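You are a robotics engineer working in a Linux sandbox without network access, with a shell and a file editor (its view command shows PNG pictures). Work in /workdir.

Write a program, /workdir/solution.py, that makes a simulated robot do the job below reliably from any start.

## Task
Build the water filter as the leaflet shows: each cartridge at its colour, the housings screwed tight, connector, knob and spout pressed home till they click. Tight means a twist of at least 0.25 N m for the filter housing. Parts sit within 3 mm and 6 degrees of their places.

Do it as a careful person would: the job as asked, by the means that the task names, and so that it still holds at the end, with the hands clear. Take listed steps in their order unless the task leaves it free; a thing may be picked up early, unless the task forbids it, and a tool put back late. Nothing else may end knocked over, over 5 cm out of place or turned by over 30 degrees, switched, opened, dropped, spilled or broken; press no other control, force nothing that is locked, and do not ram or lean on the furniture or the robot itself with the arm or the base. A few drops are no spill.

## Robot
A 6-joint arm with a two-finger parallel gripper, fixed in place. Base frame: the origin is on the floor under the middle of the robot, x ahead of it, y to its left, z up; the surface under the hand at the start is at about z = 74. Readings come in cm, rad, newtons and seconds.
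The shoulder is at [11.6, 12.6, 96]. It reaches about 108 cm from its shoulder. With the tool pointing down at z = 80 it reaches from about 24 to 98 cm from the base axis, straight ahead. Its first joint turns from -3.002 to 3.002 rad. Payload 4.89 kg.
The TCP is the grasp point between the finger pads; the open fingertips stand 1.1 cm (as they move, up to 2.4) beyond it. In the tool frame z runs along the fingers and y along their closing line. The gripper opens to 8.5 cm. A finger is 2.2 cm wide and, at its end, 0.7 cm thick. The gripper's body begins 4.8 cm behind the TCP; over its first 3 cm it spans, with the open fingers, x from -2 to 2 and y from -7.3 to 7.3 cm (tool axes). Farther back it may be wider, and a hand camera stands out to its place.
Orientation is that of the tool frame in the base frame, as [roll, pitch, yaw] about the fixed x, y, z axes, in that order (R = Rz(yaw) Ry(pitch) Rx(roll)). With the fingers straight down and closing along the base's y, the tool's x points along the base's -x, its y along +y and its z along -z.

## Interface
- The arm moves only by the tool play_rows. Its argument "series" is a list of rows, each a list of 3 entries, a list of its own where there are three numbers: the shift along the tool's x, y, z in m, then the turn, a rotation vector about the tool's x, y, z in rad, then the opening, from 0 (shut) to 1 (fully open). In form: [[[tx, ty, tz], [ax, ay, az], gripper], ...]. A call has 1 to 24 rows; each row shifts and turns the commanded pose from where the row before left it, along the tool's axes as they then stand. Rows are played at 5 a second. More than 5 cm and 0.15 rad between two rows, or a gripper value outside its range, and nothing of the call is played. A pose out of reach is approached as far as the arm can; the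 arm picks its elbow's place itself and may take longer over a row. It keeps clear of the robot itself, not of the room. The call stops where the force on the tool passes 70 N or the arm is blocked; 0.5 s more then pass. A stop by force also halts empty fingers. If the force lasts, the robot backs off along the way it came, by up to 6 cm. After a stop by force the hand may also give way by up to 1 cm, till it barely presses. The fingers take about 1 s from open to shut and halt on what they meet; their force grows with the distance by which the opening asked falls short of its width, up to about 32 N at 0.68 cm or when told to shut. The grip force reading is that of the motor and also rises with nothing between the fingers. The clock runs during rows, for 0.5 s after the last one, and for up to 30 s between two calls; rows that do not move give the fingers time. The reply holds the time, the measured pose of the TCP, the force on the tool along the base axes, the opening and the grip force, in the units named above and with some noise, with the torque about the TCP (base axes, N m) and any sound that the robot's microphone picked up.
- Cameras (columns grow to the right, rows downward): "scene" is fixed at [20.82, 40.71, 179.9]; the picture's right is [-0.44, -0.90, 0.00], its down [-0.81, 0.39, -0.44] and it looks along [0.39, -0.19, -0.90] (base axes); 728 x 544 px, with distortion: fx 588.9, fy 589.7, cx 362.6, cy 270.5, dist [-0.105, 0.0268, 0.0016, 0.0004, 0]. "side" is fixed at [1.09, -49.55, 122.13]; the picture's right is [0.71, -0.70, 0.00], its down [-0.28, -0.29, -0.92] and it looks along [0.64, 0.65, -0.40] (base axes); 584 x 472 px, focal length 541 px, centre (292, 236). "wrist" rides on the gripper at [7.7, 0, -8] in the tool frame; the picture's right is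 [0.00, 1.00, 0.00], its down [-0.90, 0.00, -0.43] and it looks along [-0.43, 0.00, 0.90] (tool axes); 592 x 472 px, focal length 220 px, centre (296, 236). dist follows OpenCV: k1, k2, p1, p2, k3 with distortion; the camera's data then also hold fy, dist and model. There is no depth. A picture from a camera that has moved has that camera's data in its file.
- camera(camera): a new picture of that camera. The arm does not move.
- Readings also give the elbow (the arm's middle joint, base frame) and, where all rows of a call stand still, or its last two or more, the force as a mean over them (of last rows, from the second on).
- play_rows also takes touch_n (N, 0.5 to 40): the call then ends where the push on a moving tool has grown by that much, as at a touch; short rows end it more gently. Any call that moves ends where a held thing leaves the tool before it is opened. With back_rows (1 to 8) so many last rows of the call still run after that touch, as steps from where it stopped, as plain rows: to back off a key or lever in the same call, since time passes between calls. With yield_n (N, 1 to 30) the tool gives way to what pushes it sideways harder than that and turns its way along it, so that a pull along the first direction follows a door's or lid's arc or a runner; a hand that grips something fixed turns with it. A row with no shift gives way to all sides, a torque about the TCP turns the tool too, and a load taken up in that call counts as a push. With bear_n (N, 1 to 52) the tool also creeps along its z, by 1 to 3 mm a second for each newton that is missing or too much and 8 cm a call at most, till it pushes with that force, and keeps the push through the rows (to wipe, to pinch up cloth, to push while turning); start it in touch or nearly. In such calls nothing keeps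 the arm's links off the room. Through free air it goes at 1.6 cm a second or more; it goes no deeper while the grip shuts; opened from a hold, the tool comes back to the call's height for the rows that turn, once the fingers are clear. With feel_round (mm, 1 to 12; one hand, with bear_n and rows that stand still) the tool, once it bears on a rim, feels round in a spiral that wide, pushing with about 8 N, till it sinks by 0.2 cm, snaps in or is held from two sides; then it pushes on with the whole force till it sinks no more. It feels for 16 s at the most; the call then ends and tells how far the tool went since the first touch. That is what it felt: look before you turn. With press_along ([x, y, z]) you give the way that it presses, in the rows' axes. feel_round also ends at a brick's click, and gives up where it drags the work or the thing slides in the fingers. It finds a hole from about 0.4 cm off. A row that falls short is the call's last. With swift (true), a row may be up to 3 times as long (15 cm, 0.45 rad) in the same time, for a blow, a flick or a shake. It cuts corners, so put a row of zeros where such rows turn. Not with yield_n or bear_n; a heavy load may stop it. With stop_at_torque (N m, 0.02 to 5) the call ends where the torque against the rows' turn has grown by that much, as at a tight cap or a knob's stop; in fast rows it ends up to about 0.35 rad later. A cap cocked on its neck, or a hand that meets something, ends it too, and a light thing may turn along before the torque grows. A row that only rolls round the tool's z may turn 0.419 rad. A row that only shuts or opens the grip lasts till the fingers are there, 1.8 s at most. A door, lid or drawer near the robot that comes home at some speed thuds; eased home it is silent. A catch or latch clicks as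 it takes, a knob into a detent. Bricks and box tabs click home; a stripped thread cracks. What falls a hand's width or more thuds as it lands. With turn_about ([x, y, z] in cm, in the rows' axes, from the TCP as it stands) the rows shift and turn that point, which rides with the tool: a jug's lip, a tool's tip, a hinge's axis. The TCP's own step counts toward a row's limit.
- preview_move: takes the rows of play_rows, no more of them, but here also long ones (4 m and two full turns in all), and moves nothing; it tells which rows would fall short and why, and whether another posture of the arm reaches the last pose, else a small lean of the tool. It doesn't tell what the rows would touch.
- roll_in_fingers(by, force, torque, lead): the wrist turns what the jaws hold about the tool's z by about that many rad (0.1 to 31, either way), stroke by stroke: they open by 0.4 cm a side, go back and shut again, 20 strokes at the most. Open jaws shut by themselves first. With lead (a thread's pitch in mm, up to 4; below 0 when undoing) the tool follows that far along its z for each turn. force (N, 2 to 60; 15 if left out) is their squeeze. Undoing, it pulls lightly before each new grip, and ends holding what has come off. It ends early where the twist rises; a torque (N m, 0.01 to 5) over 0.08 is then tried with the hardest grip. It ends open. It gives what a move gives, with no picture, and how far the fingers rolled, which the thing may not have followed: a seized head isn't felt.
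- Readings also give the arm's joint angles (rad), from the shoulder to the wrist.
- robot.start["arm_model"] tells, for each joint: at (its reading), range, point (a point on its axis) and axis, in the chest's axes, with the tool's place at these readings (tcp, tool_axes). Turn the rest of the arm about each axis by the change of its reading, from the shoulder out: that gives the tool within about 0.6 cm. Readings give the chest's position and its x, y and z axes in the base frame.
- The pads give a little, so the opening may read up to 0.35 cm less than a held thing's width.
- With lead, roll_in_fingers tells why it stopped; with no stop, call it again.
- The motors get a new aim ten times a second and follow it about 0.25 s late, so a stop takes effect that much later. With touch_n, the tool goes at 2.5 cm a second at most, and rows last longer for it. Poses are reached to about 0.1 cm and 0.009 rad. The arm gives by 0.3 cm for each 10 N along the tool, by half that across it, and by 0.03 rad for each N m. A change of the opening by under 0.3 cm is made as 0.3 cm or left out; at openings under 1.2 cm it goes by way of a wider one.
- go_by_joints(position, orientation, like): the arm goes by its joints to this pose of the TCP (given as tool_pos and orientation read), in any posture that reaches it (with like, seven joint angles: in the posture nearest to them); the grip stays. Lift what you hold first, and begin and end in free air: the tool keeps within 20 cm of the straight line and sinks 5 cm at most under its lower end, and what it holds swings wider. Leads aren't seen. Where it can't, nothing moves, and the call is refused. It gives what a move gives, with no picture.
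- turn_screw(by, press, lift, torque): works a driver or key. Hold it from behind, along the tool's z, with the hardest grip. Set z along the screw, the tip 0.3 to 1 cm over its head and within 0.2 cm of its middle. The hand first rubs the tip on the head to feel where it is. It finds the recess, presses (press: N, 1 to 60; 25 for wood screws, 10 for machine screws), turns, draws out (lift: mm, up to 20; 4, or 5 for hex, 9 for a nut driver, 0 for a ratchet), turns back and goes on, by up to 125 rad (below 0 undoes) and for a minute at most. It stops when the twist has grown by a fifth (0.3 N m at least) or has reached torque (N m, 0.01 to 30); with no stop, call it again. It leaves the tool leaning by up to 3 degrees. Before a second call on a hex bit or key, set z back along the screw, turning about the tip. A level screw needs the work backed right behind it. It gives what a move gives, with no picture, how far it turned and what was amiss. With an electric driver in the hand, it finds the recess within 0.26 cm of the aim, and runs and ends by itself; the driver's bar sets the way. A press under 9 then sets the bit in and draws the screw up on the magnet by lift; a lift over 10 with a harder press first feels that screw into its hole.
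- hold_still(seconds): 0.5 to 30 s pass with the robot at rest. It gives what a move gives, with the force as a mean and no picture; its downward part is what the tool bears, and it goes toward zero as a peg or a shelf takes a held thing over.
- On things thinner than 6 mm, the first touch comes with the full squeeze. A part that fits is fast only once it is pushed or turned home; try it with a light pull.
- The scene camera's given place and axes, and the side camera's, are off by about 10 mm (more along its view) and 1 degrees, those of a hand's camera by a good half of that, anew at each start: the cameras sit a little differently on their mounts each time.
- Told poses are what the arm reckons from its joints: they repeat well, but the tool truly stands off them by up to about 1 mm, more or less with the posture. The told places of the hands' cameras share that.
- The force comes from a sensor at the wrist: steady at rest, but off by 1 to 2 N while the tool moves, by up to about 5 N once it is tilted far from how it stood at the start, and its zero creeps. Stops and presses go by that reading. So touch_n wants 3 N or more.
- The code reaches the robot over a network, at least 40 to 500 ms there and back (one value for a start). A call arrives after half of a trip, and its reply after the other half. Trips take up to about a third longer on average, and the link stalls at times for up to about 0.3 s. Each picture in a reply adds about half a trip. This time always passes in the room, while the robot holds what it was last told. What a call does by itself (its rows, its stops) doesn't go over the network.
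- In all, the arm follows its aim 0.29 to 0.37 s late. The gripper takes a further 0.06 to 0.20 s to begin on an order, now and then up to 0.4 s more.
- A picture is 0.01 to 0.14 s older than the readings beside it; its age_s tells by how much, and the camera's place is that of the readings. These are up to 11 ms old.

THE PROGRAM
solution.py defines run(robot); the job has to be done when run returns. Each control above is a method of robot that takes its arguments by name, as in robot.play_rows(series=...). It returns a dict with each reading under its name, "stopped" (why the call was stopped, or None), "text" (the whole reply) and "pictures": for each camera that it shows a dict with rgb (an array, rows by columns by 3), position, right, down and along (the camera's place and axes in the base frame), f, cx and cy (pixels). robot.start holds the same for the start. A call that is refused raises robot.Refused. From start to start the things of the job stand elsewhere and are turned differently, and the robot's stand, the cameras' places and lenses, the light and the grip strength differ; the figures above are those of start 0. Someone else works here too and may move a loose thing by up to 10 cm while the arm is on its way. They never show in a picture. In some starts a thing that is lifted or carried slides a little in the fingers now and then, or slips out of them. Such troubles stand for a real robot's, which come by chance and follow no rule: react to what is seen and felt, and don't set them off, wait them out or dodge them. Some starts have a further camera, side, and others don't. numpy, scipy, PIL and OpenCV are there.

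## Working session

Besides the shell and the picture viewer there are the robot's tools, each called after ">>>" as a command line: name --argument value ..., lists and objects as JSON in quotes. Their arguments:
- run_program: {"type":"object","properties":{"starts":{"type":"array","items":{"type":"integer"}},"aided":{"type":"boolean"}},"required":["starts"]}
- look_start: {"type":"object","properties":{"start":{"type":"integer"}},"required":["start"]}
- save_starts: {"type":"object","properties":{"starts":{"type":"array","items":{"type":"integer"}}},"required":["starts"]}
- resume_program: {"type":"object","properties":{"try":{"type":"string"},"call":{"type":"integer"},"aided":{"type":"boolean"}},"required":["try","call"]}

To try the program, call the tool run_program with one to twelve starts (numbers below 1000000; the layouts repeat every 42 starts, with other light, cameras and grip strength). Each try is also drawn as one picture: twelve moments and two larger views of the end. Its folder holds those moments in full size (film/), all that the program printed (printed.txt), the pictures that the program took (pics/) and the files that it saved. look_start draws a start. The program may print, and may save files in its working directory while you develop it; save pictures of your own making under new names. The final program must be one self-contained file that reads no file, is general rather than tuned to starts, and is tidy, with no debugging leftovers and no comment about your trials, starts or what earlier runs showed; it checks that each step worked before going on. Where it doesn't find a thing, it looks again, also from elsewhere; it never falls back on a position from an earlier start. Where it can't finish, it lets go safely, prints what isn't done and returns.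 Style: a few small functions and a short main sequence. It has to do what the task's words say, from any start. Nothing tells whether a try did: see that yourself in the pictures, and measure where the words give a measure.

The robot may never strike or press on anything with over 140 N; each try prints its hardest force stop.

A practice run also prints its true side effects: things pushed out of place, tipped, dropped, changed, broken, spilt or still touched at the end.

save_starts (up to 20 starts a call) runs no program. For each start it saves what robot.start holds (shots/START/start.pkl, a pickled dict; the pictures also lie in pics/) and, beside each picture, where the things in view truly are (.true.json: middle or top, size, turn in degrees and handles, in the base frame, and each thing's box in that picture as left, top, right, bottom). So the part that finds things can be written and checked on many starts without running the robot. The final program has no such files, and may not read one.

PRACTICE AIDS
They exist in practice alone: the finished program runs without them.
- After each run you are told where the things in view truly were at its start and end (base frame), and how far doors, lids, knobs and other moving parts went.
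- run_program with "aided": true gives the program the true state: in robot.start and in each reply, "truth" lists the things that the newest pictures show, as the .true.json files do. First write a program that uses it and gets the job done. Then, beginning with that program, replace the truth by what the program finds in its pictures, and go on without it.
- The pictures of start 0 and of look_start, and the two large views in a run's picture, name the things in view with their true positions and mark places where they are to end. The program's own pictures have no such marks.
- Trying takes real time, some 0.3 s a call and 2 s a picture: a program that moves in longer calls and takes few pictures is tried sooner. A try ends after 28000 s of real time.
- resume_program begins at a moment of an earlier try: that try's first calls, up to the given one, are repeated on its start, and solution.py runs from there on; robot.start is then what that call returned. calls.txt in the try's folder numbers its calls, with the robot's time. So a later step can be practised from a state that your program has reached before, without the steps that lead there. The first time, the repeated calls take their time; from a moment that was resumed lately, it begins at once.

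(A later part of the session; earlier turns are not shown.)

```bash
cd /workdir; wc -l dev/src/*.py; cat dev/src/60_look.py
```

```text
    93 dev/src/10_geometry.py
   147 dev/src/20_arm.py
   150 dev/src/30_vision.py
   240 dev/src/35_shapes.py
    59 dev/src/40_find.py
   327 dev/src/45_world.py
   239 dev/src/50_plan.py
   274 dev/src/60_look.py
   408 dev/src/70_work.py
  1937 total


# ---------------------------------------------------------------- looking

class Job:
    """The arm, its camera's mount, the world as last seen, what is held (how, and for which pose on the base), and where
    lost parts have been looked for."""

    def __init__(self, robot):
        self.robot, self.arm, self.world = robot, Arm(robot), World()
        self.mount = inverse(self.arm.pose) @ camera_pose(robot.start["pictures"]["wrist"])
        self.held, self.grip, self.seat, self.facing_front = None, None, None, False
        self.surveys, self.searched = 0, []

    def snap(self):
        view = View(self.robot.camera(camera="wrist")["pictures"]["wrist"], self.arm.pose, self.mount, self.arm.opening)
        if self.held:
            self.held.pose = self.arm.pose @ self.grip
        if self.surveys:
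            view.table = table_tint(self.world, view)
        return view

    def hand_points(self):
        points = finger_points(max(self.arm.opening, self.arm.asked))[::2]
        return np.vstack([points, apply(self.grip, self.held.shape.skin)]) if self.held else points

    def travel(self, goal):
        task = self.world, self.arm.aim, goal, self.hand_points(), self.held
        low = self.held and plan_carry(*task)
        self.arm.move(*(low or plan_way(*task)), goal, smooth=bool(low))

    def look(self, place, eye):
        self.travel(plan_look(self.world, self.mount, place, eye, self.hand_points(), self.held))
        return self.snap()

    def look_round(self, place, height, offsets):
        """Pictures of a place from above it, offset by (away from the robot, to its left)."""
        axes = turn(bearing(place - SHOULDER) * Z)
        return [self.look(place, [*place[:2], TABLE + height] + axes @ [*offset, 0]) for offset in offsets]

    def peer(self, place, rotation, distance):
        """A picture with a place in its middle, from a height at which nothing can be in the way."""
        self.arm.move(drawn_in(pose(place - rotation @ apply(self.mount, distance * Z), rotation)))
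        return self.snap()


BASE_SLACK = (1, 1, 0.15, 0.003, 0.003, 0.05)


def base_guesses(job):
    """Places where the base may be: first from the start's pictures, then all along the table."""
    pictures, table = job.robot.start["pictures"], Plan(pose(TABLE * Z), (25, -60), (95, 70), 0.6)
    views = [View(pictures["wrist"], job.arm.pose, job.mount, job.arm.opening), View(pictures["scene"])]
    found = [find_wire(FURNISHINGS["base"][0], [view], table, np.arange(-2.9, 0, 0.05), 1.5) for view in views]
    return [frame[:3, 3] for frame, match in sorted(found, key=lambda f: -f[1]) if match] + [[60, y, TABLE] for y in (0, 30, -30)]


def calibrate(job, base, first):
    """Looks at the base from several sides, and so learns both its pose and how the camera sits on the hand."""
    wire, middle, yaw = FURNISHINGS["base"][0], apply(base, [-2, 0, 4]), bearing(base[:3, 1])
    views = [first] + [job.peer(middle, hand_down(yaw + swerve, lean), 26) for swerve, lean in ((-1.57, -0.3), (0, 0.25), (1.57, -0.3))]
    near = Plan(pose([*base[:2, 3], TABLE], base[:3, :3]), (-4.4, -4.4), (4.5, 4.5), 0.4)
    seen = [find_wire(wire, [view], near, np.arange(-0.1, 0.11, 0.025), 1.5) for view in views]
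    if min(match for _, match in seen) < 0.3:
        return views, 0.0
    rows = np.vstack([np.c_[np.eye(3), -view.pose[:3, :3]] for view in views] + [10 * np.eye(6)[2]])
    found = np.linalg.lstsq(rows, np.r_[np.concatenate([frame[:3, 3] for frame, _ in seen]), 10 * TABLE], rcond=None)[0]
    mount = job.mount @ pose(found[3:])
    for view in views:
        view.place(view.tool @ mount)
    base, match, mount = fit(BASE, pose(found[:3], base[:3, :3]), views, BASE_SLACK, (8, 6, 5, 4, 3, 2, 1.5), mount)
    if match > 0.5:
        job.world.frames["base"], job.mount = base, mount
    return views, match


def find_base(job):
    job.arm.move(drawn_in(shifted(job.arm.aim, max(TABLE + 32 - job.arm.aim[2, 3], 0) * Z)))
    for place in base_guesses(job):
        view = job.peer(np.array([*place[:2], TABLE + 4]), hand_down(bearing(place) / 2, -0.3), 38)
        around = Plan(pose([*place[:2], TABLE]), (-25, -30), (25, 30), 0.5)
        base, match = find_wire(FURNISHINGS["base"][0], [view], around, np.arange(-2.9, 0, 0.04), 1.5)
        if match > 0.45:
            views, match = calibrate(job, pose([*base[:2, 3], TABLE], turn(bearing(base[:3, 0]) * Z)), view)
            if match > 0.5:
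                return views
    raise Setback("the filter's base was not found")


def survey(job):
    """Pictures of the whole work place from a safe height, each time from other places."""
    base, views = job.world.frames["base"] @ pose(min(job.surveys, 1) * 8 * heading(-1.9 * job.surveys)), []
    places = [(-21, -6, -0.3), (-42, -6, -0.3)] + [(x, 12, 0) for x in (-42, -21, 0, 20, 38)] + [(x, -6, -0.3) for x in (38, 20, 0)]
    for x, y, lean in places:
        goal = drawn_in(pose(apply(base, [x, y, 24]), hand_down(bearing(base[:3, 1]), lean)))
        if not job.surveys:
            job.arm.move(goal)
        elif way_is_clear(job.world, [goal], job.hand_points(), None, 3):
            job.travel(goal)
        views.append(job.snap())
    job.surveys += 1
    return views


def find_furnishings(world, views):
    """Finds the boards, and the things beside them that the arm has to keep clear of."""
    regions = {"seal board": ((-50, -22), (-20, 28)), "spout board": ((20, -22), (50, 28)), "leaflet": ((-25, 5), (25, 32)),
               "basket": ((45, -22), (75, 28)), "wall": ((-85, 0), (-46, 1))}
    for name, (low, high) in regions.items():
        frame, match = find_wire(FURNISHINGS[name][0], views, Plan(world.frames["base"], low, high, 0.4), np.arange(-0.4, 0.41, 0.025))
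        if match > 0.25:
            world.frames[name] = frame
    for view in views:
        view.table = table_tint(world, view)


def whole_table(world):
    return Plan(world.frames["base"], (-66, -38), (56, 42), 0.4)


def take_stock(job):
    views = find_base(job) + survey(job)
    world = job.world
    world.frames["base"], _, job.mount = fit(BASE, world.frames["base"], views, BASE_SLACK, (5, 4, 4, 3, 3, 2, 1.5, 1.5), job.mount)
    find_furnishings(world, views)
    find_parts(world, views, whole_table(world))


def search_near(job, place):
    """Looks for the missing parts around a place."""
    views = job.look_round(place, 30, [(-8, 9), (2, 9), (2, -9), (-8, -9)])
    job.searched.append(place)
    forget_the_gone(job.world, views, [part for part in job.world.parts if level_distance(part.place, place) < 14])
    find_parts(job.world, views, Plan(pose([*place[:2], job.world.frames["base"][2, 3]]), (-20, -20), (20, 20), 0.4), place)


def search_everywhere(job, name):
    """Takes stock of the loose parts anew. Then combs some of the table closely, outward from where a part was lost."""
    world, views = job.world, survey(job)
    find_furnishings(world, views)
    world.parts = [part for part in world.parts if part.fitted or part.score > 0.6]
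    forget_the_gone(world, views, world.parts)
    find_parts(world, views, whole_table(world))
    spots = apply(world.frames["base"], [[x, y, 0] for x in range(-52, 45, 16) for y in (-22, 0, 22)])
    for _ in range(3):
        if not any(part.name == name and not part.fitted for part in world.parts):
            distances = [level_distance(spots, place) for place in job.searched or [world.frames["base"][:3, 3]]]
            search_near(job, spots[np.argmin(distances[0] + 20 * np.maximum(17 - np.array(distances), 0).sum(0))])


def forget_the_gone(world, views, parts):
    """Drops those of some loose parts that should be plain in the pictures but are not there. Returns them."""
    gone = []
    for part in [part for part in parts if not part.fitted and part.shape is not SPOUT]:
        middle = part.place[None]
        plain = [view for view in views if view.shows(apply(part.pose, part.shape.core)).all() and np.linalg.norm(view.eye - middle) < 38
                 and world.room(np.linspace(view.eye, part.place, 40)[:-2], part).min() > 0.3]
        if len(plain) > 1 and examine(part.name, part.pose, plain, world.covers(part.place, part)).score < 0.25:
            world.parts.remove(part)
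            gone.append(part)
    return gone


def inspect(job, part, offsets):
    """Looks closely at a part and its neighbours. Returns the pictures, or None where something had been moved."""
    world = job.world
    views = job.look_round(part.place, 21 + 0.6 * (part.place[2] - TABLE) + 8 * (part.shape is SPOUT), offsets)
    gone = forget_the_gone(world, views, [other for other in world.parts if other is not part])
    world.parts.remove(part)
    seen = polish(world, part, views)
    if part.shape is SPOUT:
        seen = anchor(world, seen, views)
    elif seen.score < 0.55:
        guesses = edge_guesses(world, part.shape, views, part.place, 2.5) + seat_guesses(world, part.name, part.place, 4)
        seen = best_of([seen] + best_fits(world, part.name, guesses, views))
    if part.name in HOLLOWS and abs(seen.axis[2]) > 0.7 and (hollowness(seen, views) > 0.25) != (seen.axis[2] < 0):
        seen.pose = seen.pose @ pose((part.shape.top + part.shape.bottom) * Z) @ FLIP
    if seen.score > (0.3 if part.name in SHINY else 0.45):
        part.pose, part.score = seen.pose, seen.score
        world.parts.append(part)
    else:
        gone.append(part)
    for lost in gone:
        if world.missing(lost.name):
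            search_near(job, lost.place)
    return None if gone else views


def follow_base(job, views, slack=(0.1, 0.1, 0.05, 0.001, 0.001, 0.005), reaches=(4, 3, 2, 1.5), start=None):
    """Brings the base's pose and that of the parts on it up to date. Returns whether the pictures show it there."""
    world, before = job.world, job.world.frames["base"]
    covers = [(part.shape, part.pose) for part in world.parts if np.linalg.norm(part.place - before[:3, 3]) < 25]
    base, match, _ = fit(BASE, before if start is None else start, views, slack, reaches, covers=covers)
    found = match > (0.6 if start is None else 0.5)
    if found:
        world.frames["base"] = base
        for part in world.parts:
            part.pose = base @ inverse(before) @ part.pose if part.fitted else part.pose
    return found


def refind_base(job):
    """Looks for the base around where it was. Returns the pictures."""
    before = job.world.frames["base"]
    views = job.look_round(before[:3, 3], 36, [(-6, 10), (-6, -10)])
    base, _ = find_wire(FURNISHINGS["base"][0], views, Plan(before, (-15, -15), (15, 15), 0.4), np.arange(-0.8, 0.81, 0.025))
    if base is None or not follow_base(job, views, BASE_SLACK, start=base):
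        raise Setback("the filter's base was not seen")
    return views


def pad_axes(tool):
    """Three directions as columns: level along the pads, across them, and down along them."""
    level = unit(np.cross(tool[:3, 1], Z))
    return np.c_[level, tool[:3, 1], np.cross(tool[:3, 1], level)]


def grip_slack(job, scale=1.0):
    """How far the held part may have moved in the fingers, as a covariance. The pads leave it mainly their own plane."""
    ways, free = pad_axes(job.arm.pose), 1.0 if job.held.shape is SEAL else 0.15
    pinch = apply(job.arm.pose, (tip_depth(job.arm.opening) - 1) * Z)
    axes = np.kron(np.eye(2), ways)
    axes[:3, 3:] = np.cross(ways.T, job.held.place - pinch).T
    return axes @ np.diag(np.square([0.05 * scale, 0.12 * free, 0.15 * scale, 0.04 * free, 0.04, 0.04 * free])) @ axes.T


def follow_grip(job, view):
    """Sees how the part sits in the fingers, and returns whether it did. That it has slid far, or that the spout has
    turned about its stem, is believed only where the picture is clearly for it."""
    part, (level, _, down) = job.held, pad_axes(view.tool).T
    best = kept = examine(part.name, part.pose, [view], slack=grip_slack(job), reaches=(7, 5, 4, 3, 2, 1.5))
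    slid = [shifted(part.pose, aside * level + sag * down) for aside, sag in product((0, -0.5, 0.5), np.arange(-0.7, 2.5, 0.35))]
    spun = [part.pose @ pose(rotation=turn(spin * Z)) for spin in np.arange(-0.24, 0.25, 0.02) if part.shape is SPOUT]
    for guess in slid + spun:
        option = examine(part.name, guess, [view], slack=grip_slack(job, 1.5), reaches=(5, 4, 3, 2, 1.5))
        option.score -= 0.5 * angle_between(option.axis, part.axis) + 0.2 * abs((option.place - part.place) @ level)
        option.score -= 0.3 * angle_between(guess[:3, 0], part.pose[:3, 0])
        shares = [share_on_pads(part.name, inverse(view.tool) @ option.pose, stretch) for stretch in KINDS[part.name].stretches]
        if option.score > max(best.score, 1.15 * kept.score + 0.05) and max(shares, default=0) > 0.15:
            best = option
    if best.score > 0.25:
        part.pose, job.grip = best.pose, inverse(view.tool) @ best.pose
    return best.score > 0.25


def sits_right(job, step, part, views):
    """Whether the pictures show a part at the place where a step leaves it, rather than hanging above that."""
    upright = swing(part.axis * np.sign(part.axis[2]), Z) @ part.pose[:3, :3]
    home = pose(apply(job.world.frames["base"], step.home), upright)
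    covers, slack = job.world.covers(home[:3, 3], part), (0.15, 0.15, 0.3, 0.06, 0.06, 0.06)
    hanging = [examine(part.name, guess, views, covers, slack) for guess in seat_guesses(job.world, part.name, home[:3, 3], 1)[1:]]
    seen = examine(part.name, home, views, covers, slack)
    seen = best_of([seen] + [other for other in hanging if other.score > seen.score + 0.07 and other.place[2] > home[2, 3] + 0.5])
    right = seen.score > 0.3 and np.linalg.norm(seen.place - home[:3, 3]) < 0.3 and abs(seen.axis[2]) > np.cos(0.09)
    part.pose = home if right or seen.score < 0.3 else seen.pose
    return right


def confirm(job, step, part, views):
    """Checks that a part sits right, with a closer look in doubt."""
    if sits_right(job, step, part, views):
        return True
    return sits_right(job, step, part, job.look_round(part.place, 20 + step.home[2], [(-7, 8), (-7, -8)]))


def audit(job):
    """Checks that the topmost part on each neck still sits right, unless it is a housing. If not, its step is open again."""
    views = refind_base(job)
    for neck in NECKS:
        stack = [part for part in job.world.parts if part.fitted and part.fitted.home[0] == neck[0]]
        for part in sorted(stack, key=lambda part: -part.place[2] - part.shape.top):
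            if part.name == "housing" or confirm(job, part.fitted, part, views):
                break
            part.fitted = None
```

```bash
cd /workdir; cat dev/src/70_work.py
```

```text
# ---------------------------------------------------------------- handling

def loose_parts(job, step):
    """The loose parts of a step's kind, the handiest first."""
    home = apply(job.world.frames["base"], step.home)
    return sorted((part for part in job.world.parts if part.name == step.name and not part.fitted),
                  key=lambda part: (np.linalg.norm(part.place - home) > 5, part.snags, abs(part.axis[2]) < 0.7,
                                    np.linalg.norm(part.place - SHOULDER)))


def find_loose(job, step):
    """A loose part of the step's kind, and close pictures of it."""
    if not loose_parts(job, step):
        search_everywhere(job, step.name)
    for offsets in ([(-3, 7), (-3, -7)], [(-11, -4), (2, 5)]) * 3:
        for part in loose_parts(job, step)[:1]:
            views = inspect(job, part, offsets)
            if views:
                return part, views
    del job.world.misses[:1]
    raise Setback(f"the {step.name} was not found")


def missed(job, part, how):
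    """Notes that a part could not be had where it was seen. Returns the setback."""
    part.snags += 1
    job.world.misses.append((part.name, part.place))
    return Setback(f"the {part.name} {how}")


def holding(job):
    return job.held is not None and job.arm.opening > KINDS[job.held.name].width - 0.4


def check_hold(job):
    if not holding(job):
        raise Setback(f"the {job.held.name} slipped out of the fingers")


def draw_out(job, way):
    """Lifts the held part, but lets go of it where it is stuck."""
    stuck, part = job.arm.feel(shifted(job.arm.aim, way), 10), job.held
    check_hold(job)
    if stuck:
        let_go(job)
        raise missed(job, part, "is stuck")


def pick(job, grasp, views):
    """Grips a part, after a last look from right above it. For thin parts the fingers go a little lower than they seem to lie."""
    arm, part, width = job.arm, grasp.part, KINDS[grasp.part.name].width
    arm.asked = min(width + grasp.gap, FULL_OPENING)
    job.travel(drawn_in(shifted(grasp.tool, HOVER * Z)))
    view, covers = job.snap(), job.world.covers(part.place, part)
    slack = (0.1, 0.1, 0.04, 0.01, 0.01, 0.01)
    seen = examine(part.name, part.pose, views + [view], covers, slack, (4, 3, 2, 1.5))
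    if examine(part.name, seen.pose, [view], covers, slack, (3, 2)).score < 0.22 and not part.snags and part.shape is not SPOUT:
        part.snags += 1
        raise Setback(f"the {part.name} is no longer there")
    goal = seen.pose @ inverse(part.pose) @ grasp.tool
    arm.settle(shifted(goal, (HOVER - 1 if part.shape is SPOUT else min(HOVER - 1, part.shape.radius * 2 + 1)) * Z))
    deeper = {"seal": 0.22, "spout": 0.4 * min(part.snags, 3)}.get(part.name, 0)
    if arm.feel(shifted(goal, -deeper * Z), 4) and arm.pose[2, 3] > goal[2, 3] + 0.3:
        raise missed(job, part, "has something in the way of the fingers")
    arm.grip(max(width - 1.2, 0))
    if abs(arm.opening - width) > 0.4:
        raise missed(job, part, "did not come between the fingers")
    job.held, job.grip, job.searched = part, inverse(arm.pose) @ goal @ grasp.grip, []
    job.grip[1, 3] = grasp.grip[1, 3]


def tool_for(job, frame, above=0.0):
    """The tool pose that puts the held part at a frame, or some way above it."""
    return shifted(frame @ inverse(job.grip), above * Z)


def let_go(job, rise=HOVER):
    """Opens the fingers and lifts them off. They leave the spout lengthwise, since one may be under its arc."""
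    arm, part, job.held = job.arm, job.held, None
    part.pose = arm.pose @ job.grip
    arm.grip(KINDS[part.name].width + 0.9)
    clear = shifted(arm.aim, -3.5 * arm.aim[:3, 2] if part.shape is SPOUT else 0.5 * Z)
    arm.move(clear, drawn_in(shifted(clear, (rise - 0.5) * Z)))


def set_down(job, goal):
    """Sets the held part on the table."""
    job.travel(tool_for(job, goal, 4))
    check_hold(job)
    follow_grip(job, job.snap())
    job.arm.move(tool_for(job, goal, 0.8))
    job.arm.feel(tool_for(job, goal, -SETTLING - 0.5), 3, 0.2)
    check_hold(job)
    let_go(job)


def poke(job, start, *strokes, opening=0.0):
    """Lowers the fingers to a pose or onto what lies there, makes gentle strokes, and lifts them off."""
    arm = job.arm
    arm.asked = opening
    job.travel(drawn_in(shifted(start, HOVER * Z)))
    arm.settle(shifted(start, 3 * Z))
    arm.feel(start, 4, 0.3)
    for way in strokes:
        if arm.feel(shifted(arm.aim, way), 9, 0.3):
            break
    arm.move(drawn_in(shifted(arm.aim, HOVER * Z)))


def seal_pokes(seal, home):
    """Yields (fingertip, direction, strokes, opening) for a seal that lies partly over its neck: pushes toward the neck
    while it is far off, then a stroke that draws its high side over the rim, then a press with a finger on either side."""
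    offset, high = (seal.place - home) * [1, 1, 0], heading(bearing(-seal.axis * seal.axis[2]))
    for way in [heading(bearing(offset) + swerve) for swerve in (0, 0.5, -0.5, 0.9, -0.9)]:
        if offset @ way > 0.42:
            yield home + (offset @ way + 3.8) * way - 0.3 * Z, way, [-(offset @ way + 0.35) * way, 0.3 * way], 0.0
    if 2.6 * abs(seal.axis[2]) + offset @ high < 2.25 + 0.3 * (seal.snags % 2):
        yield home + 2.3 * high + 2.2 * Z, high, [0.75 * high - 0.7 * Z, -0.5 * Z], 0.0
    yield home + 2.6 * Z, high, [-2.5 * Z], 4.85


def ease_seal(job, seal, home):
    """Works a seal further onto its neck, in the first way that the fingers have room for."""
    seal.snags += 1
    for tip, way, strokes, opening in seal_pokes(seal, home):
        for start in islice(poking(job.world, tip, way), 1):
            if job.world.room(apply(start, finger_points(opening)) + 0.35 * Z, seal).min() > 0.15:
                return poke(job, start, *strokes, opening=opening)


def nudge(job, part):
    """Moves a part on a little that the fingers have no room to grip."""
    plan = plan_nudge(job.world, part)
    if plan is None:
        raise missed(job, part, "lies where it can't be gripped")
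    poke(job, *plan)
    part.pose = shifted(part.pose, plan[1] * [0.6, 0.6, 0])


def take(job, step, part, views):
    """Takes a part, or brings it nearer to that. Returns whether it is now held so that it can go to its seat."""
    grasp = plan_grasp(job.world, part, step)
    if grasp.tool is None:
        part.snags += 1
        if part.snags > 1:
            nudge(job, part)
        return False
    standing_spout = part.shape is SPOUT and part.axis[2] > 0.95
    pick(job, grasp, views)
    job.seat = inverse(job.world.frames["base"]) @ grasp.goal
    job.facing_front = standing_spout and job.seat[0, 0] > 0.99
    draw_out(job, 2.5 * (part.axis if standing_spout else Z))
    if not grasp.seats:
        set_down(job, grasp.goal)
    return grasp.seats


def fetch(job, step):
    """Returns a part for the step. Either it is held and ready for its seat, or it rests there under the hand."""
    for _ in range(9):
        part, views = find_loose(job, step)
        home = apply(job.world.frames["base"], step.home)
        there = not step.push and level_distance(part.place, home) < 0.5 and part.snags % 5 < 4
        if there and abs(part.axis[2]) > np.cos(0.09) and part.place[2] - home[2] < (1.4 if part.shape is HOUSING else 0.3):
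            part.snags += 1
            job.travel(rolled(part.place + (part.shape.top + HOVER) * Z, -Z, 0))
            return part
        if part.shape is SEAL and level_distance(part.place, home) < 2.1 and part.snags % 10 < 9:
            ease_seal(job, part, home)
        elif take(job, step, part, views):
            return part
    raise missed(job, part, "could not be taken the right way up")


# ---------------------------------------------------------------- fitting the parts

def line_up(job, step):
    """Brings the held part just over its seat, by what the camera sees of both. Returns the seat's pose."""
    frames = job.world.frames
    for above, go in ((step.lead + 4, job.travel), (step.lead + 1.2, lambda tool: job.arm.feel(tool, 6))):
        go(tool_for(job, frames["base"] @ job.seat, above))
        check_hold(job)
        view = job.snap()
        askew = not follow_grip(job, view) and step.name == "seal"
        if not follow_base(job, [view]):
            refind_base(job)
            job.travel(tool_for(job, frames["base"] @ job.seat, step.lead + 4))
        tool = tool_for(job, frames["base"] @ job.seat)
        if askew or body_clearance(job.world, tool, job.held) < 0.2 or not reachable(tool):
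            raise Setback(f"the {step.name} has turned in the fingers")
    job.arm.settle(tool_for(job, frames["base"] @ job.seat, step.lead + 0.4))
    return frames["base"] @ job.seat


def short_of(job, goal):
    """How far the held part stands above a pose."""
    return (job.arm.pose @ job.grip)[2, 3] - goal[2, 3]


def lower(job, goal, height, force, step):
    """Moves the held part straight to a height above a pose. Returns whether it met something on the way."""
    met = job.arm.feel(shifted(job.arm.aim, (height - short_of(job, goal)) * Z), force, step)
    check_hold(job)
    return met


def insert(job, step, goal, spiral):
    """Lowers the held part into its seat, and presses it till it clicks where it is that kind. Returns whether it is home."""
    arm, clicks = job.arm, job.arm.clicks
    met = arm.feel(tool_for(job, goal, step.lead - 0.8), 4, 0.2)
    check_hold(job)
    if step.push and not met:
        arm.feel(tool_for(job, goal), 4, 0.3)
    if step.push or met and short_of(job, goal) > step.lead - 0.55:
        arm.play([arm.aim] * 4, bear_n=step.push or 6, feel_round=spiral, press_along=(-arm.aim[2, :3]).tolist())
    if step.push:
        if arm.clicks == clicks and short_of(job, goal) < 0.6:
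            lower(job, goal, -1.2, step.push, 0.1)
        return arm.clicks > clicks
    if short_of(job, goal) > 0.25 or not met:
        lower(job, goal, -0.3, 4, 0.4)
    check_hold(job)
    return short_of(job, goal) < max(step.lead / 3, 0.35)


def tap_in(job, step, goal):
    """Taps the spout's foot round the socket's mouth, mainly along the pads. Returns whether it has entered."""
    spots = [0.16 * np.array([column + row % 2 / 2, 0.87 * row]) for column, row in product(range(-4, 5), range(-2, 3))]
    for spot in sorted(spots, key=lambda spot: np.hypot(spot[0], 1.6 * spot[1]))[:25]:
        above = short_of(job, goal) + 0.35 * spot.any()
        aside = shifted(goal, pad_axes(job.arm.pose)[:, :2] @ spot)
        job.arm.move(shifted(job.arm.aim, 0.35 * spot.any() * Z), tool_for(job, aside, above))
        lower(job, goal, step.lead - 0.9, 4, 0.1)
        if short_of(job, goal) < step.lead - 0.6:
            return True
    return False


def insert_spout(job, step, goal):
    """The spout is too long for feeling round under pressure, which would swing it in the fingers. It is pressed home
    only where it surely faces the front. Otherwise it is left standing, to be taken anew."""
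    clicks, spout = job.arm.clicks, job.held
    if not tap_in(job, step, goal) or lower(job, goal, 0.7, 5, 0.3) and short_of(job, goal) > 0.8:
        return False
    for force in (step.push, step.push + 7) if job.facing_front else ():
        lower(job, goal, -1.3, force, 0.1)
        if job.arm.clicks > clicks:
            return True
    let_go(job)
    spout.pose = shifted(goal, 0.4 * Z)
    raise Setback("the spout stands loose in its socket")


def drop_seal(job, goal):
    """Hooks the seal's far side over the neck, draws it back, and lowers it till the inner finger nearly touches the rim."""
    outward = unit((goal[:3, 3] - tool_for(job, goal)[:3, 3]) * [1, 1, 0])
    dipped = pose(goal[:3, 3] - 0.4 * Z, turn(0.12 * np.cross(Z, outward)) @ goal[:3, :3])
    job.arm.settle(tool_for(job, shifted(dipped, 0.08 * outward), 0.7))
    job.arm.feel(tool_for(job, shifted(dipped, 0.08 * outward), 0.15), 3, 0.2)
    job.arm.feel(tool_for(job, shifted(dipped, -0.08 * outward), -0.2), 3, 0.1)


def seat(job, step):
    """Puts the held part in its seat, lining it up anew where it does not go in."""
    if step.name == "seal":
        return drop_seal(job, line_up(job, step))
    for spiral in (3, 4, 5):
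        goal = line_up(job, step)
        if insert_spout(job, step, goal) if step.name == "spout" else insert(job, step, goal, spiral):
            return
        draw_out(job, max(step.lead + 1 - short_of(job, goal), 1) * Z)
    raise Setback(f"the {step.name} did not go home")


def grip_housing(job, place, roll):
    """Turns the open hand to one end of its range, and takes a housing by its top. Returns the twist that reads idle."""
    arm = job.arm
    arm.grip(KINDS["housing"].width + 1.0)
    arm.move(rolled(place + 4.0 * Z, -Z, roll_of(arm.aim)))
    arm.roll(roll - roll_of(arm.aim), 0.41)
    idle = arm.twist
    arm.grip(0)
    if abs(arm.opening - KINDS["housing"].width) > 0.4:
        raise Setback("the fingers did not get the housing")
    return idle


def tighten(job, idle):
    """Turns slowly till the housing resists, then in small steps. Returns whether it is tight, or the wrist at its end."""
    arm, met = job.arm, False
    for _ in range(40):
        if arm.twist - idle > TIGHT or roll_of(arm.pose) > 2.8:
            break
        met = met or arm.twist - idle > 0.15
        if met:
            arm.roll(0.02, 0.03, bear_n=12)
        else:
            met = bool(arm.roll(min(0.7, 2.85 - roll_of(arm.pose)), 0.03, bear_n=12, stop_at_torque=0.15))
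    return arm.twist - idle > TIGHT


def screw(job, housing, place):
    """Screws down a housing that stands on its neck, stroke by stroke. Where it binds early, it is undone again."""
    arm, tight = job.arm, False
    while not tight and housing.turned < 2 * THREAD_TURN:
        idle = grip_housing(job, place - min(housing.turned, THREAD_TURN) * THREAD_PITCH / (2 * np.pi) * Z, -2.8)
        quick = min(5.6, THREAD_TURN - 1.5 - housing.turned)
        if quick < 1 or arm.roll(quick, 0.35, bear_n=6, stop_at_torque=0.2) or quick < 5:
            tight = tighten(job, idle)
        housing.turned += roll_of(arm.pose) + 2.8
    if tight and housing.turned > 0.7 * THREAD_TURN:
        return arm.grip(KINDS["housing"].width + 1.0)
    for _ in range(int(housing.turned / 5.6) + 1 if tight else 0):
        grip_housing(job, place, 2.8)
        arm.roll(-5.6, 0.35)
    housing.turned, housing.snags = 0.0, housing.snags + 1
    raise Setback("the housing did not take its thread")


def fit_part(job, step):
    """Does one step. A click or the twist proves the parts that go fast; the others are checked with the camera."""
    part = job.held or fetch(job, step)
    if job.held:
        seat(job, step)
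        part.fitted = step if step.push else None
        let_go(job, 0.5 if part.shape is HOUSING else HOVER)
    if part.shape is HOUSING:
        screw(job, part, seat_of(job.world, step)[:3, 3])
        part.fitted = step
        job.arm.move(shifted(job.arm.aim, HOVER * Z))
    if part.fitted:
        part.pose = job.world.frames["base"] @ pose(step.home)
        follow_base(job, [job.snap()], (0.3, 0.3, 0.05, 0.001, 0.001, 0.03), (8, 6, 4, 3, 2, 1.5))
    elif confirm(job, step, part, [job.snap()]):
        part.fitted = step
    else:
        raise Setback(f"the {step.name} does not sit right")


def put_aside(job):
    """Sets the held part on the bench: on an end if the hand can stand so, else as it is held."""
    part, held = job.held, (job.arm.pose @ job.grip)[:3, :3]
    level = swing(held[:, 2] * np.copysign(1, held[2, 2]), Z) @ held
    for rotation, spot, angle in product((level, held), bench(job.world, part)[:5], TURNS):
        goal = pose(spot - (part.shape.skin @ rotation[2]).min() * Z, turn(angle * Z) @ rotation)
        if all(reachable(tool, 2) and body_clearance(job.world, tool, part) > 1 for tool in (tool_for(job, goal), tool_for(job, goal, HOVER))):
            return set_down(job, goal)
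    raise Setback(f"there is no room to put the {part.name} down")


def recover(job, failures):
    """Frees the hand after a setback, and looks for a part that was lost. The spout, which can't stand, is kept a while."""
    arm, part, place = job.arm, job.held, job.arm.pose[:3, 3] * [1, 1, 0] + TABLE * Z
    arm.grip(arm.asked)
    if not holding(job):
        job.held = None
        job.world.parts = [other for other in job.world.parts if other is not part]
        arm.grip(arm.opening + 1.0)
    arm.play(line(arm.aim, drawn_in(shifted(arm.aim, np.clip(TABLE + 30 - arm.aim[2, 3], 0, 3) * Z))))
    if job.held and (part.shape is not SPOUT or failures > 2):
        put_aside(job)
    elif part and not job.held:
        search_near(job, place)
        audit(job)


def open_steps(job):
    return [step for step in STEPS if not any(part.fitted is step for part in job.world.parts)]


def build(job):
    """Takes the steps in their order, with several attempts at each."""
    failures, checked = 0, False
    while open_steps(job):
        try:
            if failures:
                recover(job, failures)
            if open_steps(job)[0].name == "housing" and not checked:
                audit(job)
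                checked = True
            fit_part(job, open_steps(job)[0])
            failures, job.world.misses = 0, []
        except Exception:
            failures += 1
            if failures > 9:
                raise


def withdraw(job):
    """Puts down what the hand still holds, and takes the hand away from the work."""
    if holding(job):
        put_aside(job)
    if job.surveys:
        job.travel(rest_pose(job.world))


def run(robot):
    job = Job(robot)
    for stage in ((take_stock, build), (withdraw,)):
        try:
            for work in stage:
                work(job)
        except Exception as reason:
            print(f"Stopped because {reason}.")
    left = open_steps(job)
    print(f"Not done: {', '.join(step.name for step in left)}." if left else "The filter is built.")
```

```bash
cd /workdir; cat dev/src/50_plan.py
```

```text
# ---------------------------------------------------------------- planning grips and ways

HOVER = 6.0
SETTLING = 0.4  # How far a flat part may have to fall where the fingers reach the table before it.
TURNS = np.arange(24) * np.pi / 12
Grasp = namedtuple("Grasp", "cost part tool grip gap goal seats")


@lru_cache
def finger_points(opening):
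    """Points on the fingers and the palm, in the tool frame."""
    points = [[x, y, -4.8] for x in (-2, 0, 2) for y in (0, 1, 2)] + [3.9 * heading(a) - 8.3 * Z for a in np.linspace(0, np.pi, 7)]
    for y0, z0, y1, z1, radius, width in gripper_links(opening):
        way = unit(np.array([0, y1 - y0, z1 - z0])) * radius
        middles = np.linspace([0, y0, z0] - way, [0, y1, z1], 6 if width < 1.2 else 4)
        points += [middle + side * np.cross(X, way) + x * X for middle in middles for side in (1, -1)
                   for x in np.linspace(-width, width, 5 if width < 1.2 else 3)]
    return np.vstack([points, np.array(points) * [1, -1, 1]])


def share_on_pads(name, grip, stretch):
    """How much of a strip along a stretch of a part's axis lies between the pads."""
    strip = np.array(list(product(np.linspace(*stretch, 40), np.linspace(-0.4, 0.4, 5))))
    points = grip[:3, 3] + strip @ [grip[:3, 2], np.cross(Y, grip[:3, 2])]
    return np.mean((np.abs(points[:, 0]) < 1.05) & (points[:, 2] < tip_depth(KINDS[name].width)))


def grips(name, slant):
    """Poses of a part in the tool frame, with its axis slanted against the fingers, and how insecure each is."""
    kind, rotation, found = KINDS[name], hand_down(0, slant).T, []
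    if name == "seal":
        found = [(pose((tip_depth(kind.width) - 0.03) * Z, turn(tip * X) @ rotation) @ pose(side * Y), 6 * abs(tip))
                 for tip, side in product((0.3, 0, -0.3), (-2.49, 2.49))]
    depths = (0.05, 0.15, 0.3, 0.45, 0.65, 0.9, 1.25, 1.65)
    for (rank, stretch), across, depth in product(enumerate(kind.stretches), (0, -0.4, 0.4, -0.75, 0.75), depths):
        grip = pose([across, 0, tip_depth(kind.width) - depth] - np.mean(stretch) * rotation[:, 2], rotation)
        share = share_on_pads(name, grip, stretch)
        if share > 0.5:
            found.append((grip, 5 * (1 - share) + 1.5 * across ** 2 + 0.2 * depth + 4 * rank))
    return np.array([grip for grip, _ in found]), np.array([cost for _, cost in found])


def body_clearance(world, tool, but=None):
    balls = arm_balls(tool)
    return (world.clearance(balls[:, :3], but, 10) - balls[:, 3]).min()


def stance_costs(world, part, frame, holds, gap):
    """For each turn about the part's axis and each grip: how awkward the hand stands when the part is at the frame."""
    width, backs = KINDS[part.name].width, np.linalg.inv(holds)
    fingers = np.vstack([finger_points(width), finger_points(width + gap)])
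    fingers = np.einsum("kij,nj->kni", backs[:, :3, :3], fingers) + backs[:, None, :3, 3]
    costs = np.full((len(TURNS), len(holds)), np.inf)
    for row, angle in list(zip(costs, TURNS))[::6 if part.shape is SPOUT else 1]:
        turned = frame @ pose(rotation=turn(angle * Z))
        tool = turned @ backs[len(backs) // 2]
        lean, above = angle_between(tool[:3, 2], -Z), shifted(tool, HOVER * Z)
        if lean > 1.0 or not reachable(tool, 2) or not reachable(shifted(above, 0.8 * heading(bearing(tool[:3, 3]))), 2):
            continue
        body = min(body_clearance(world, tool, part), body_clearance(world, above, part))
        if body > 0.8:
            points = apply(turned, fingers)
            shut, opened = (half.min(1) for half in np.split(part.shape.distance(fingers @ turn(angle * Z).T), 2, axis=1))
            usable = (opened > 0.1) & (world.clearance(points, part).min(1) > 0.11)
            if part.shape is SPOUT:
                under_arc = abs(np.sin(angle)) < 0.5
                usable &= (shut > -0.12) & (not under_arc or (backs[:, 2, 3] < 11.6) & (part.axis[2] < 0.7))
            if usable.any():
                spare = np.min([world.room(points[usable] + rise * Z, part).min(1) for rise in (0.8, 3.5)], axis=0)
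                row[usable] = (np.where(spare > 0.11, 8 * np.maximum(0.9 - spare, 0) ** 2, np.inf) + 0.5 * max(3 - body, 0)
                               + 3 * lean ** 2 + 0.12 * roll_of(tool) ** 2)
    return costs


def bench(world, but):
    """Places on the table in front of the base, the roomiest first."""
    spots = apply(world.frames["base"], [[x, y, 0] for x in range(-20, 25, 4) for y in (-13, -17, -21)])
    spots[:, 2] = world.frames["base"][2, 3]
    room = world.room(spots + 2 * Z, but, 14)
    cramped = np.maximum(46 - np.hypot(*spots[:, :2].T), 0) ** 2 / 4
    return spots[np.argsort(cramped + 0.02 * np.linalg.norm(spots - but.place, axis=1) - room)]


def lying_poses(world, part, spot):
    """The ways of laying a part on its side at a spot, with the same side up as now."""
    side = pose(part.shape.radius * Z, turn(np.copysign(np.pi / 2, -part.pose[2, 0]) * Y)) @ pose(-part.shape.skin.mean(0))
    frames = [pose(spot, turn(angle * Z)) @ side for angle in TURNS[::3]]
    return [frame for frame in frames if world.room(apply(frame, part.shape.skin), part).min() > 0.5]


def ways_on(world, part, step):
    """Yields (cost, slant, goal): the ways of taking a part to its seat, then of standing it on the bench, then of
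    laying it there so that it can be stood up, then of taking it there upside down. The spout is best held aslant, so
    that its arc does not hide its foot. It can stand only in its socket, where it may first face sideways."""
    slants = np.radians([sign * degrees for degrees in (0, 10, 20, 28, 35, 42, 50, 57, 70, 90, 110, 125) for sign in (1, -1)][1:])
    widest = {"housing": 0, "seal": 0, "connector": 0.9, "spout": 1.0}.get(part.name, 0.2 if part.shape is CARTRIDGE else 0.65)
    costs = 6 * np.abs(slants - 0.6) if part.shape is SPOUT else 2 * np.abs(slants)
    yield from ((costs[k], slants[k], seat_of(world, step)) for k in np.argsort(costs) if abs(slants[k]) <= widest)
    for spin in (np.pi / 2, -np.pi / 2) if part.shape is SPOUT else ():
        yield from ((9.9, slant, seat_of(world, step) @ pose(rotation=turn(spin * Z))) for slant in slants if 0.8 < abs(slant) <= widest)
    spots = bench(world, part)
    if part.shape not in (CONNECTOR, SPOUT):
        standing = pose(spots[part.snags % 4] + (SETTLING - part.shape.bottom) * Z)
        yield from ((10 + 10 * (part.axis[2] > 0.95), slant, standing) for slant in slants if abs(slant) < 1)
    for least, spot in zip((25, 40, 55, 70), () if part.shape is SEAL else spots[::3]):
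        lying = lying_poses(world, part, spot)
        costs = [stance_costs(world, part, frame, grips(part.name, 0.99 if part.shape is SPOUT else 0.75)[0], 1.5).min() for frame in lying]
        yield from ((least + costs[k], slant, lying[k]) for k in np.argsort(costs) for slant in slants if abs(slant) > 0.7 and costs[k] < 15)
    if part.shape not in (SEAL, SPOUT):
        yield from ((90, np.pi + slant, pose(spots[0] + (SETTLING + part.shape.top) * Z) @ FLIP) for slant in slants if abs(slant) < 0.7)


def plan_grasp(world, part, step):
    """The best way to take hold of a part, with the pose that it is to be brought to. Only the spout's turn matters there.

    Where a part has given trouble, the choice is varied by chance.
    """
    whim = min(part.snags, 3) * np.random.default_rng(part.snags).random((len(TURNS), 1))
    frames = [part.pose, part.pose @ FLIP] if part.shape in (CARTRIDGE, SEAL) else [part.pose]
    best, picks = Grasp(np.inf, part, None, None, None, None, False), {}
    for cost, slant, goal in ways_on(world, part, step):
        if cost >= best.cost:
            break
        holds, insecurity = grips(part.name, slant)
        for (gap, narrowness), (index, frame) in product(((1.5, 0), (0.8, 2)), enumerate(frames)):
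            if len(holds) and cost + narrowness + insecurity.min() < best.cost:
                if (slant, gap, index) not in picks:
                    picks[slant, gap, index] = stance_costs(world, part, frame, holds, gap) + whim
                pick = picks[slant, gap, index] + cost + narrowness + insecurity
                if pick.min() < best.cost:
                    put = stance_costs(world, part, goal, holds, 0.8)
                    total = pick + (put if part.shape is SPOUT else put.min(0))
                    row, column = np.unravel_index(total.argmin(), total.shape)
                    if total.min() < best.cost:
                        tool = frame @ pose(rotation=turn(TURNS[row] * Z)) @ inverse(holds[column])
                        spin = 0 if part.shape is SPOUT else TURNS[put[:, column].argmin()] - TURNS[row]
                        best = Grasp(total.min(), part, tool, inverse(tool) @ frame, gap, goal @ pose(rotation=turn(spin * Z)), cost < 10)
    return best


def poking(world, tip, way):
    """Yields tool poses that put the shut fingers' tip at a point and their back toward a direction, upright ones first."""
    for lean in [0 * Z] + [size * heading(angle) for size in (0.3, 0.6) for angle in TURNS[::3]]:
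        tools = [pose(tip, turn(lean) @ hand_down(bearing(way) + side)) @ pose(-tip_depth(0) * Z) for side in (np.pi / 2, -np.pi / 2)]
        yield from (tool for tool in sorted(tools, key=lambda tool: abs(roll_of(tool)))
                    if reachable(tool, 2) and reachable(shifted(tool, 3 * Z)) and body_clearance(world, tool) > 1)


def nudges(world, part):
    """Yields (merit, fingertip, direction, whether it is on top) for pushing or dragging a part to where the hand has room."""
    skin, dice = apply(part.pose, part.shape.skin), np.random.default_rng(part.snags)
    low, high = skin[:, 2].min(), skin[:, 2].max()
    middle = np.array([*skin.mean(0)[:2], high])
    front = heading(bearing(bench(world, part)[0] - middle))
    for way in map(heading, TURNS):
        rooms = [world.room(skin + run * way + 0.2 * Z, part).min() for run in (0, 1, 2, 3)]
        if min(rooms) > min(rooms[0], 0) - 0.1:
            merit = 0.5 * world.room(middle + 3 * way + [Z, 8 * Z], part, 7).mean() + way @ front + dice.normal(0, 0.08 * part.snags)
            yield merit - 1.6, skin[skin[:, 2] > high - 0.15].mean(0) - 0.2 * Z, way, True
            for share in (0.3, 0.5, 0.7, 0.85):
                depth = (1 - share) * (high - low)
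                behind = ((skin[skin[:, 2] > high - depth - 0.3] - middle) @ way).min() - 1.1
                yield merit - share, middle + behind * way - depth * Z, way, False


def plan_nudge(world, part):
    """The start and the stroke of the best nudge that the hand has room for, or None."""
    for _, tip, way, on_top in sorted(nudges(world, part), key=lambda option: -option[0]):
        move = 3.5 * way - 0.15 * Z
        for start in poking(world, tip, way):
            fingers = apply(start, finger_points(0)) + np.array([0 * Z, 2 * Z, 4 * Z, move / 3, move / 1.5, move])[:, None]
            if (world.clearance(fingers, part).min() > 0.1 and (on_top or part.shape.distance(apply(inverse(part.pose), fingers[:3])).min() > 0.1)
                    and reachable(shifted(start, move), 2) and body_clearance(world, shifted(start, move)) > 1):
                return start, move
    return None


def way_is_clear(world, corners, points, but, margin=2.0):
    poses = corners[:1] + [step for a, b in zip(corners, corners[1:]) for step in line(a, b, 3.0, 0.25)]
    return (world.clearance(np.array([apply(tool, points) for tool in poses]), but, margin + 1).min() > margin
            and all(reachable(tool) and body_clearance(world, tool, but) > margin for tool in poses[1:] or poses))


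def plan_way(world, start, goal, points, but):
    """The corners of a way that lifts some points of the tool frame over everything, and keeps the arm clear."""
    front = apply(world.frames["base"], [0, -8, 0])
    for height in (12.5, 15, 18, 21, 25, 30, 36):
        ends = [drawn_in(shifted(tool, max(TABLE + height - apply(tool, points)[:, 2].min(), 0) * Z), 0.3) for tool in (start, goal)]
        middle = rolled([*front[:2], max(end[2, 3] for end in ends)], -Z, (roll_of(start) + roll_of(goal)) / 2)
        for corners in (ends, [ends[0], middle, ends[1]]):
            if way_is_clear(world, corners, points, but):
                return corners
    raise Setback("there is no clear way")


def low_poses(world, poses, points, but):
    """Sets poses as low as some points of the tool frame allow, with gentle slopes in between. None where that fails."""
    heights = []
    for tool in poses:
        lowest = apply(tool, points)[:, 2].min()
        options = (drawn_in(shifted(tool, (TABLE + height - lowest) * Z), 0.3) for height in np.arange(3.5, 22, 1.5))
        heights.append(next((option[2, 3] for option in options if way_is_clear(world, [option], points, but, 3.0)), np.inf))
    heights = np.maximum(heights, [poses[0][2, 3]] + [0] * (len(poses) - 2) + [poses[-1][2, 3]])
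    apart = np.abs(np.subtract.outer(range(len(poses)), range(len(poses))))
    heights = (heights - 3.0 * np.maximum(apart - 1, 0)).max(1)
    if np.isfinite(heights).all():
        way = [drawn_in(shifted(tool, (height - tool[2, 3]) * Z), 0.3) for tool, height in zip(poses, heights)]
        return way if way_is_clear(world, way, points, but) else None


def plan_carry(world, start, goal, points, but):
    """A slow and low way for a held part, so that it would fall neither far nor among the things on the base. May be None."""
    base = world.frames["base"]

    def risk(way):
        return sum(apply(tool, points)[:, 2].min() + 20 * all(np.abs(tool[:2, 3]) < [21, 8]) for tool in inverse(base) @ way)

    fronts = [apply(base, apply(inverse(base), tool[:3, 3]) * [1, 0, 1] - 12 * Y) for tool in (start, goal)]
    ways = [low_poses(world, [start] + line(start, goal, 2.5, via=via), points, but) for via in ([], fronts[1:], fronts)]
    return min(filter(None, ways), key=risk, default=None)


def rest_pose(world):
    return pose(apply(world.frames["base"], [16, -14, 30]), hand_down(bearing(world.frames["base"][:3, 1])))


def plan_look(world, mount, place, eye, points, but=None):
    """A tool pose that puts the camera near the eye, if possible with the place in the upper part of its picture."""
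    outward = bearing(place - SHOULDER)
    options = product((0, 0.6, -0.6, 1.2, -1.2), (0, -0.25, 0.25, 0.5, 0.75), (0, 3, 7, 12), (0, 4, 8, 13, 19))
    for swerve, lean, rise, pull in sorted(options, key=lambda o: 6 * abs(o[0]) + 4 * abs(o[1]) + o[2] + 0.8 * o[3]):
        rotation = hand_down(outward + swerve, lean)
        tool = pose(eye + rise * Z - pull * heading(outward) - rotation @ mount[:3, 3], rotation)
        right, down, depth = apply(inverse(tool @ mount), place)
        if abs(right) < 0.75 * depth and -0.7 * depth < down < 0 and reachable(tool) and way_is_clear(world, [tool], points, but, 3):
            return tool
    return rest_pose(world)
```

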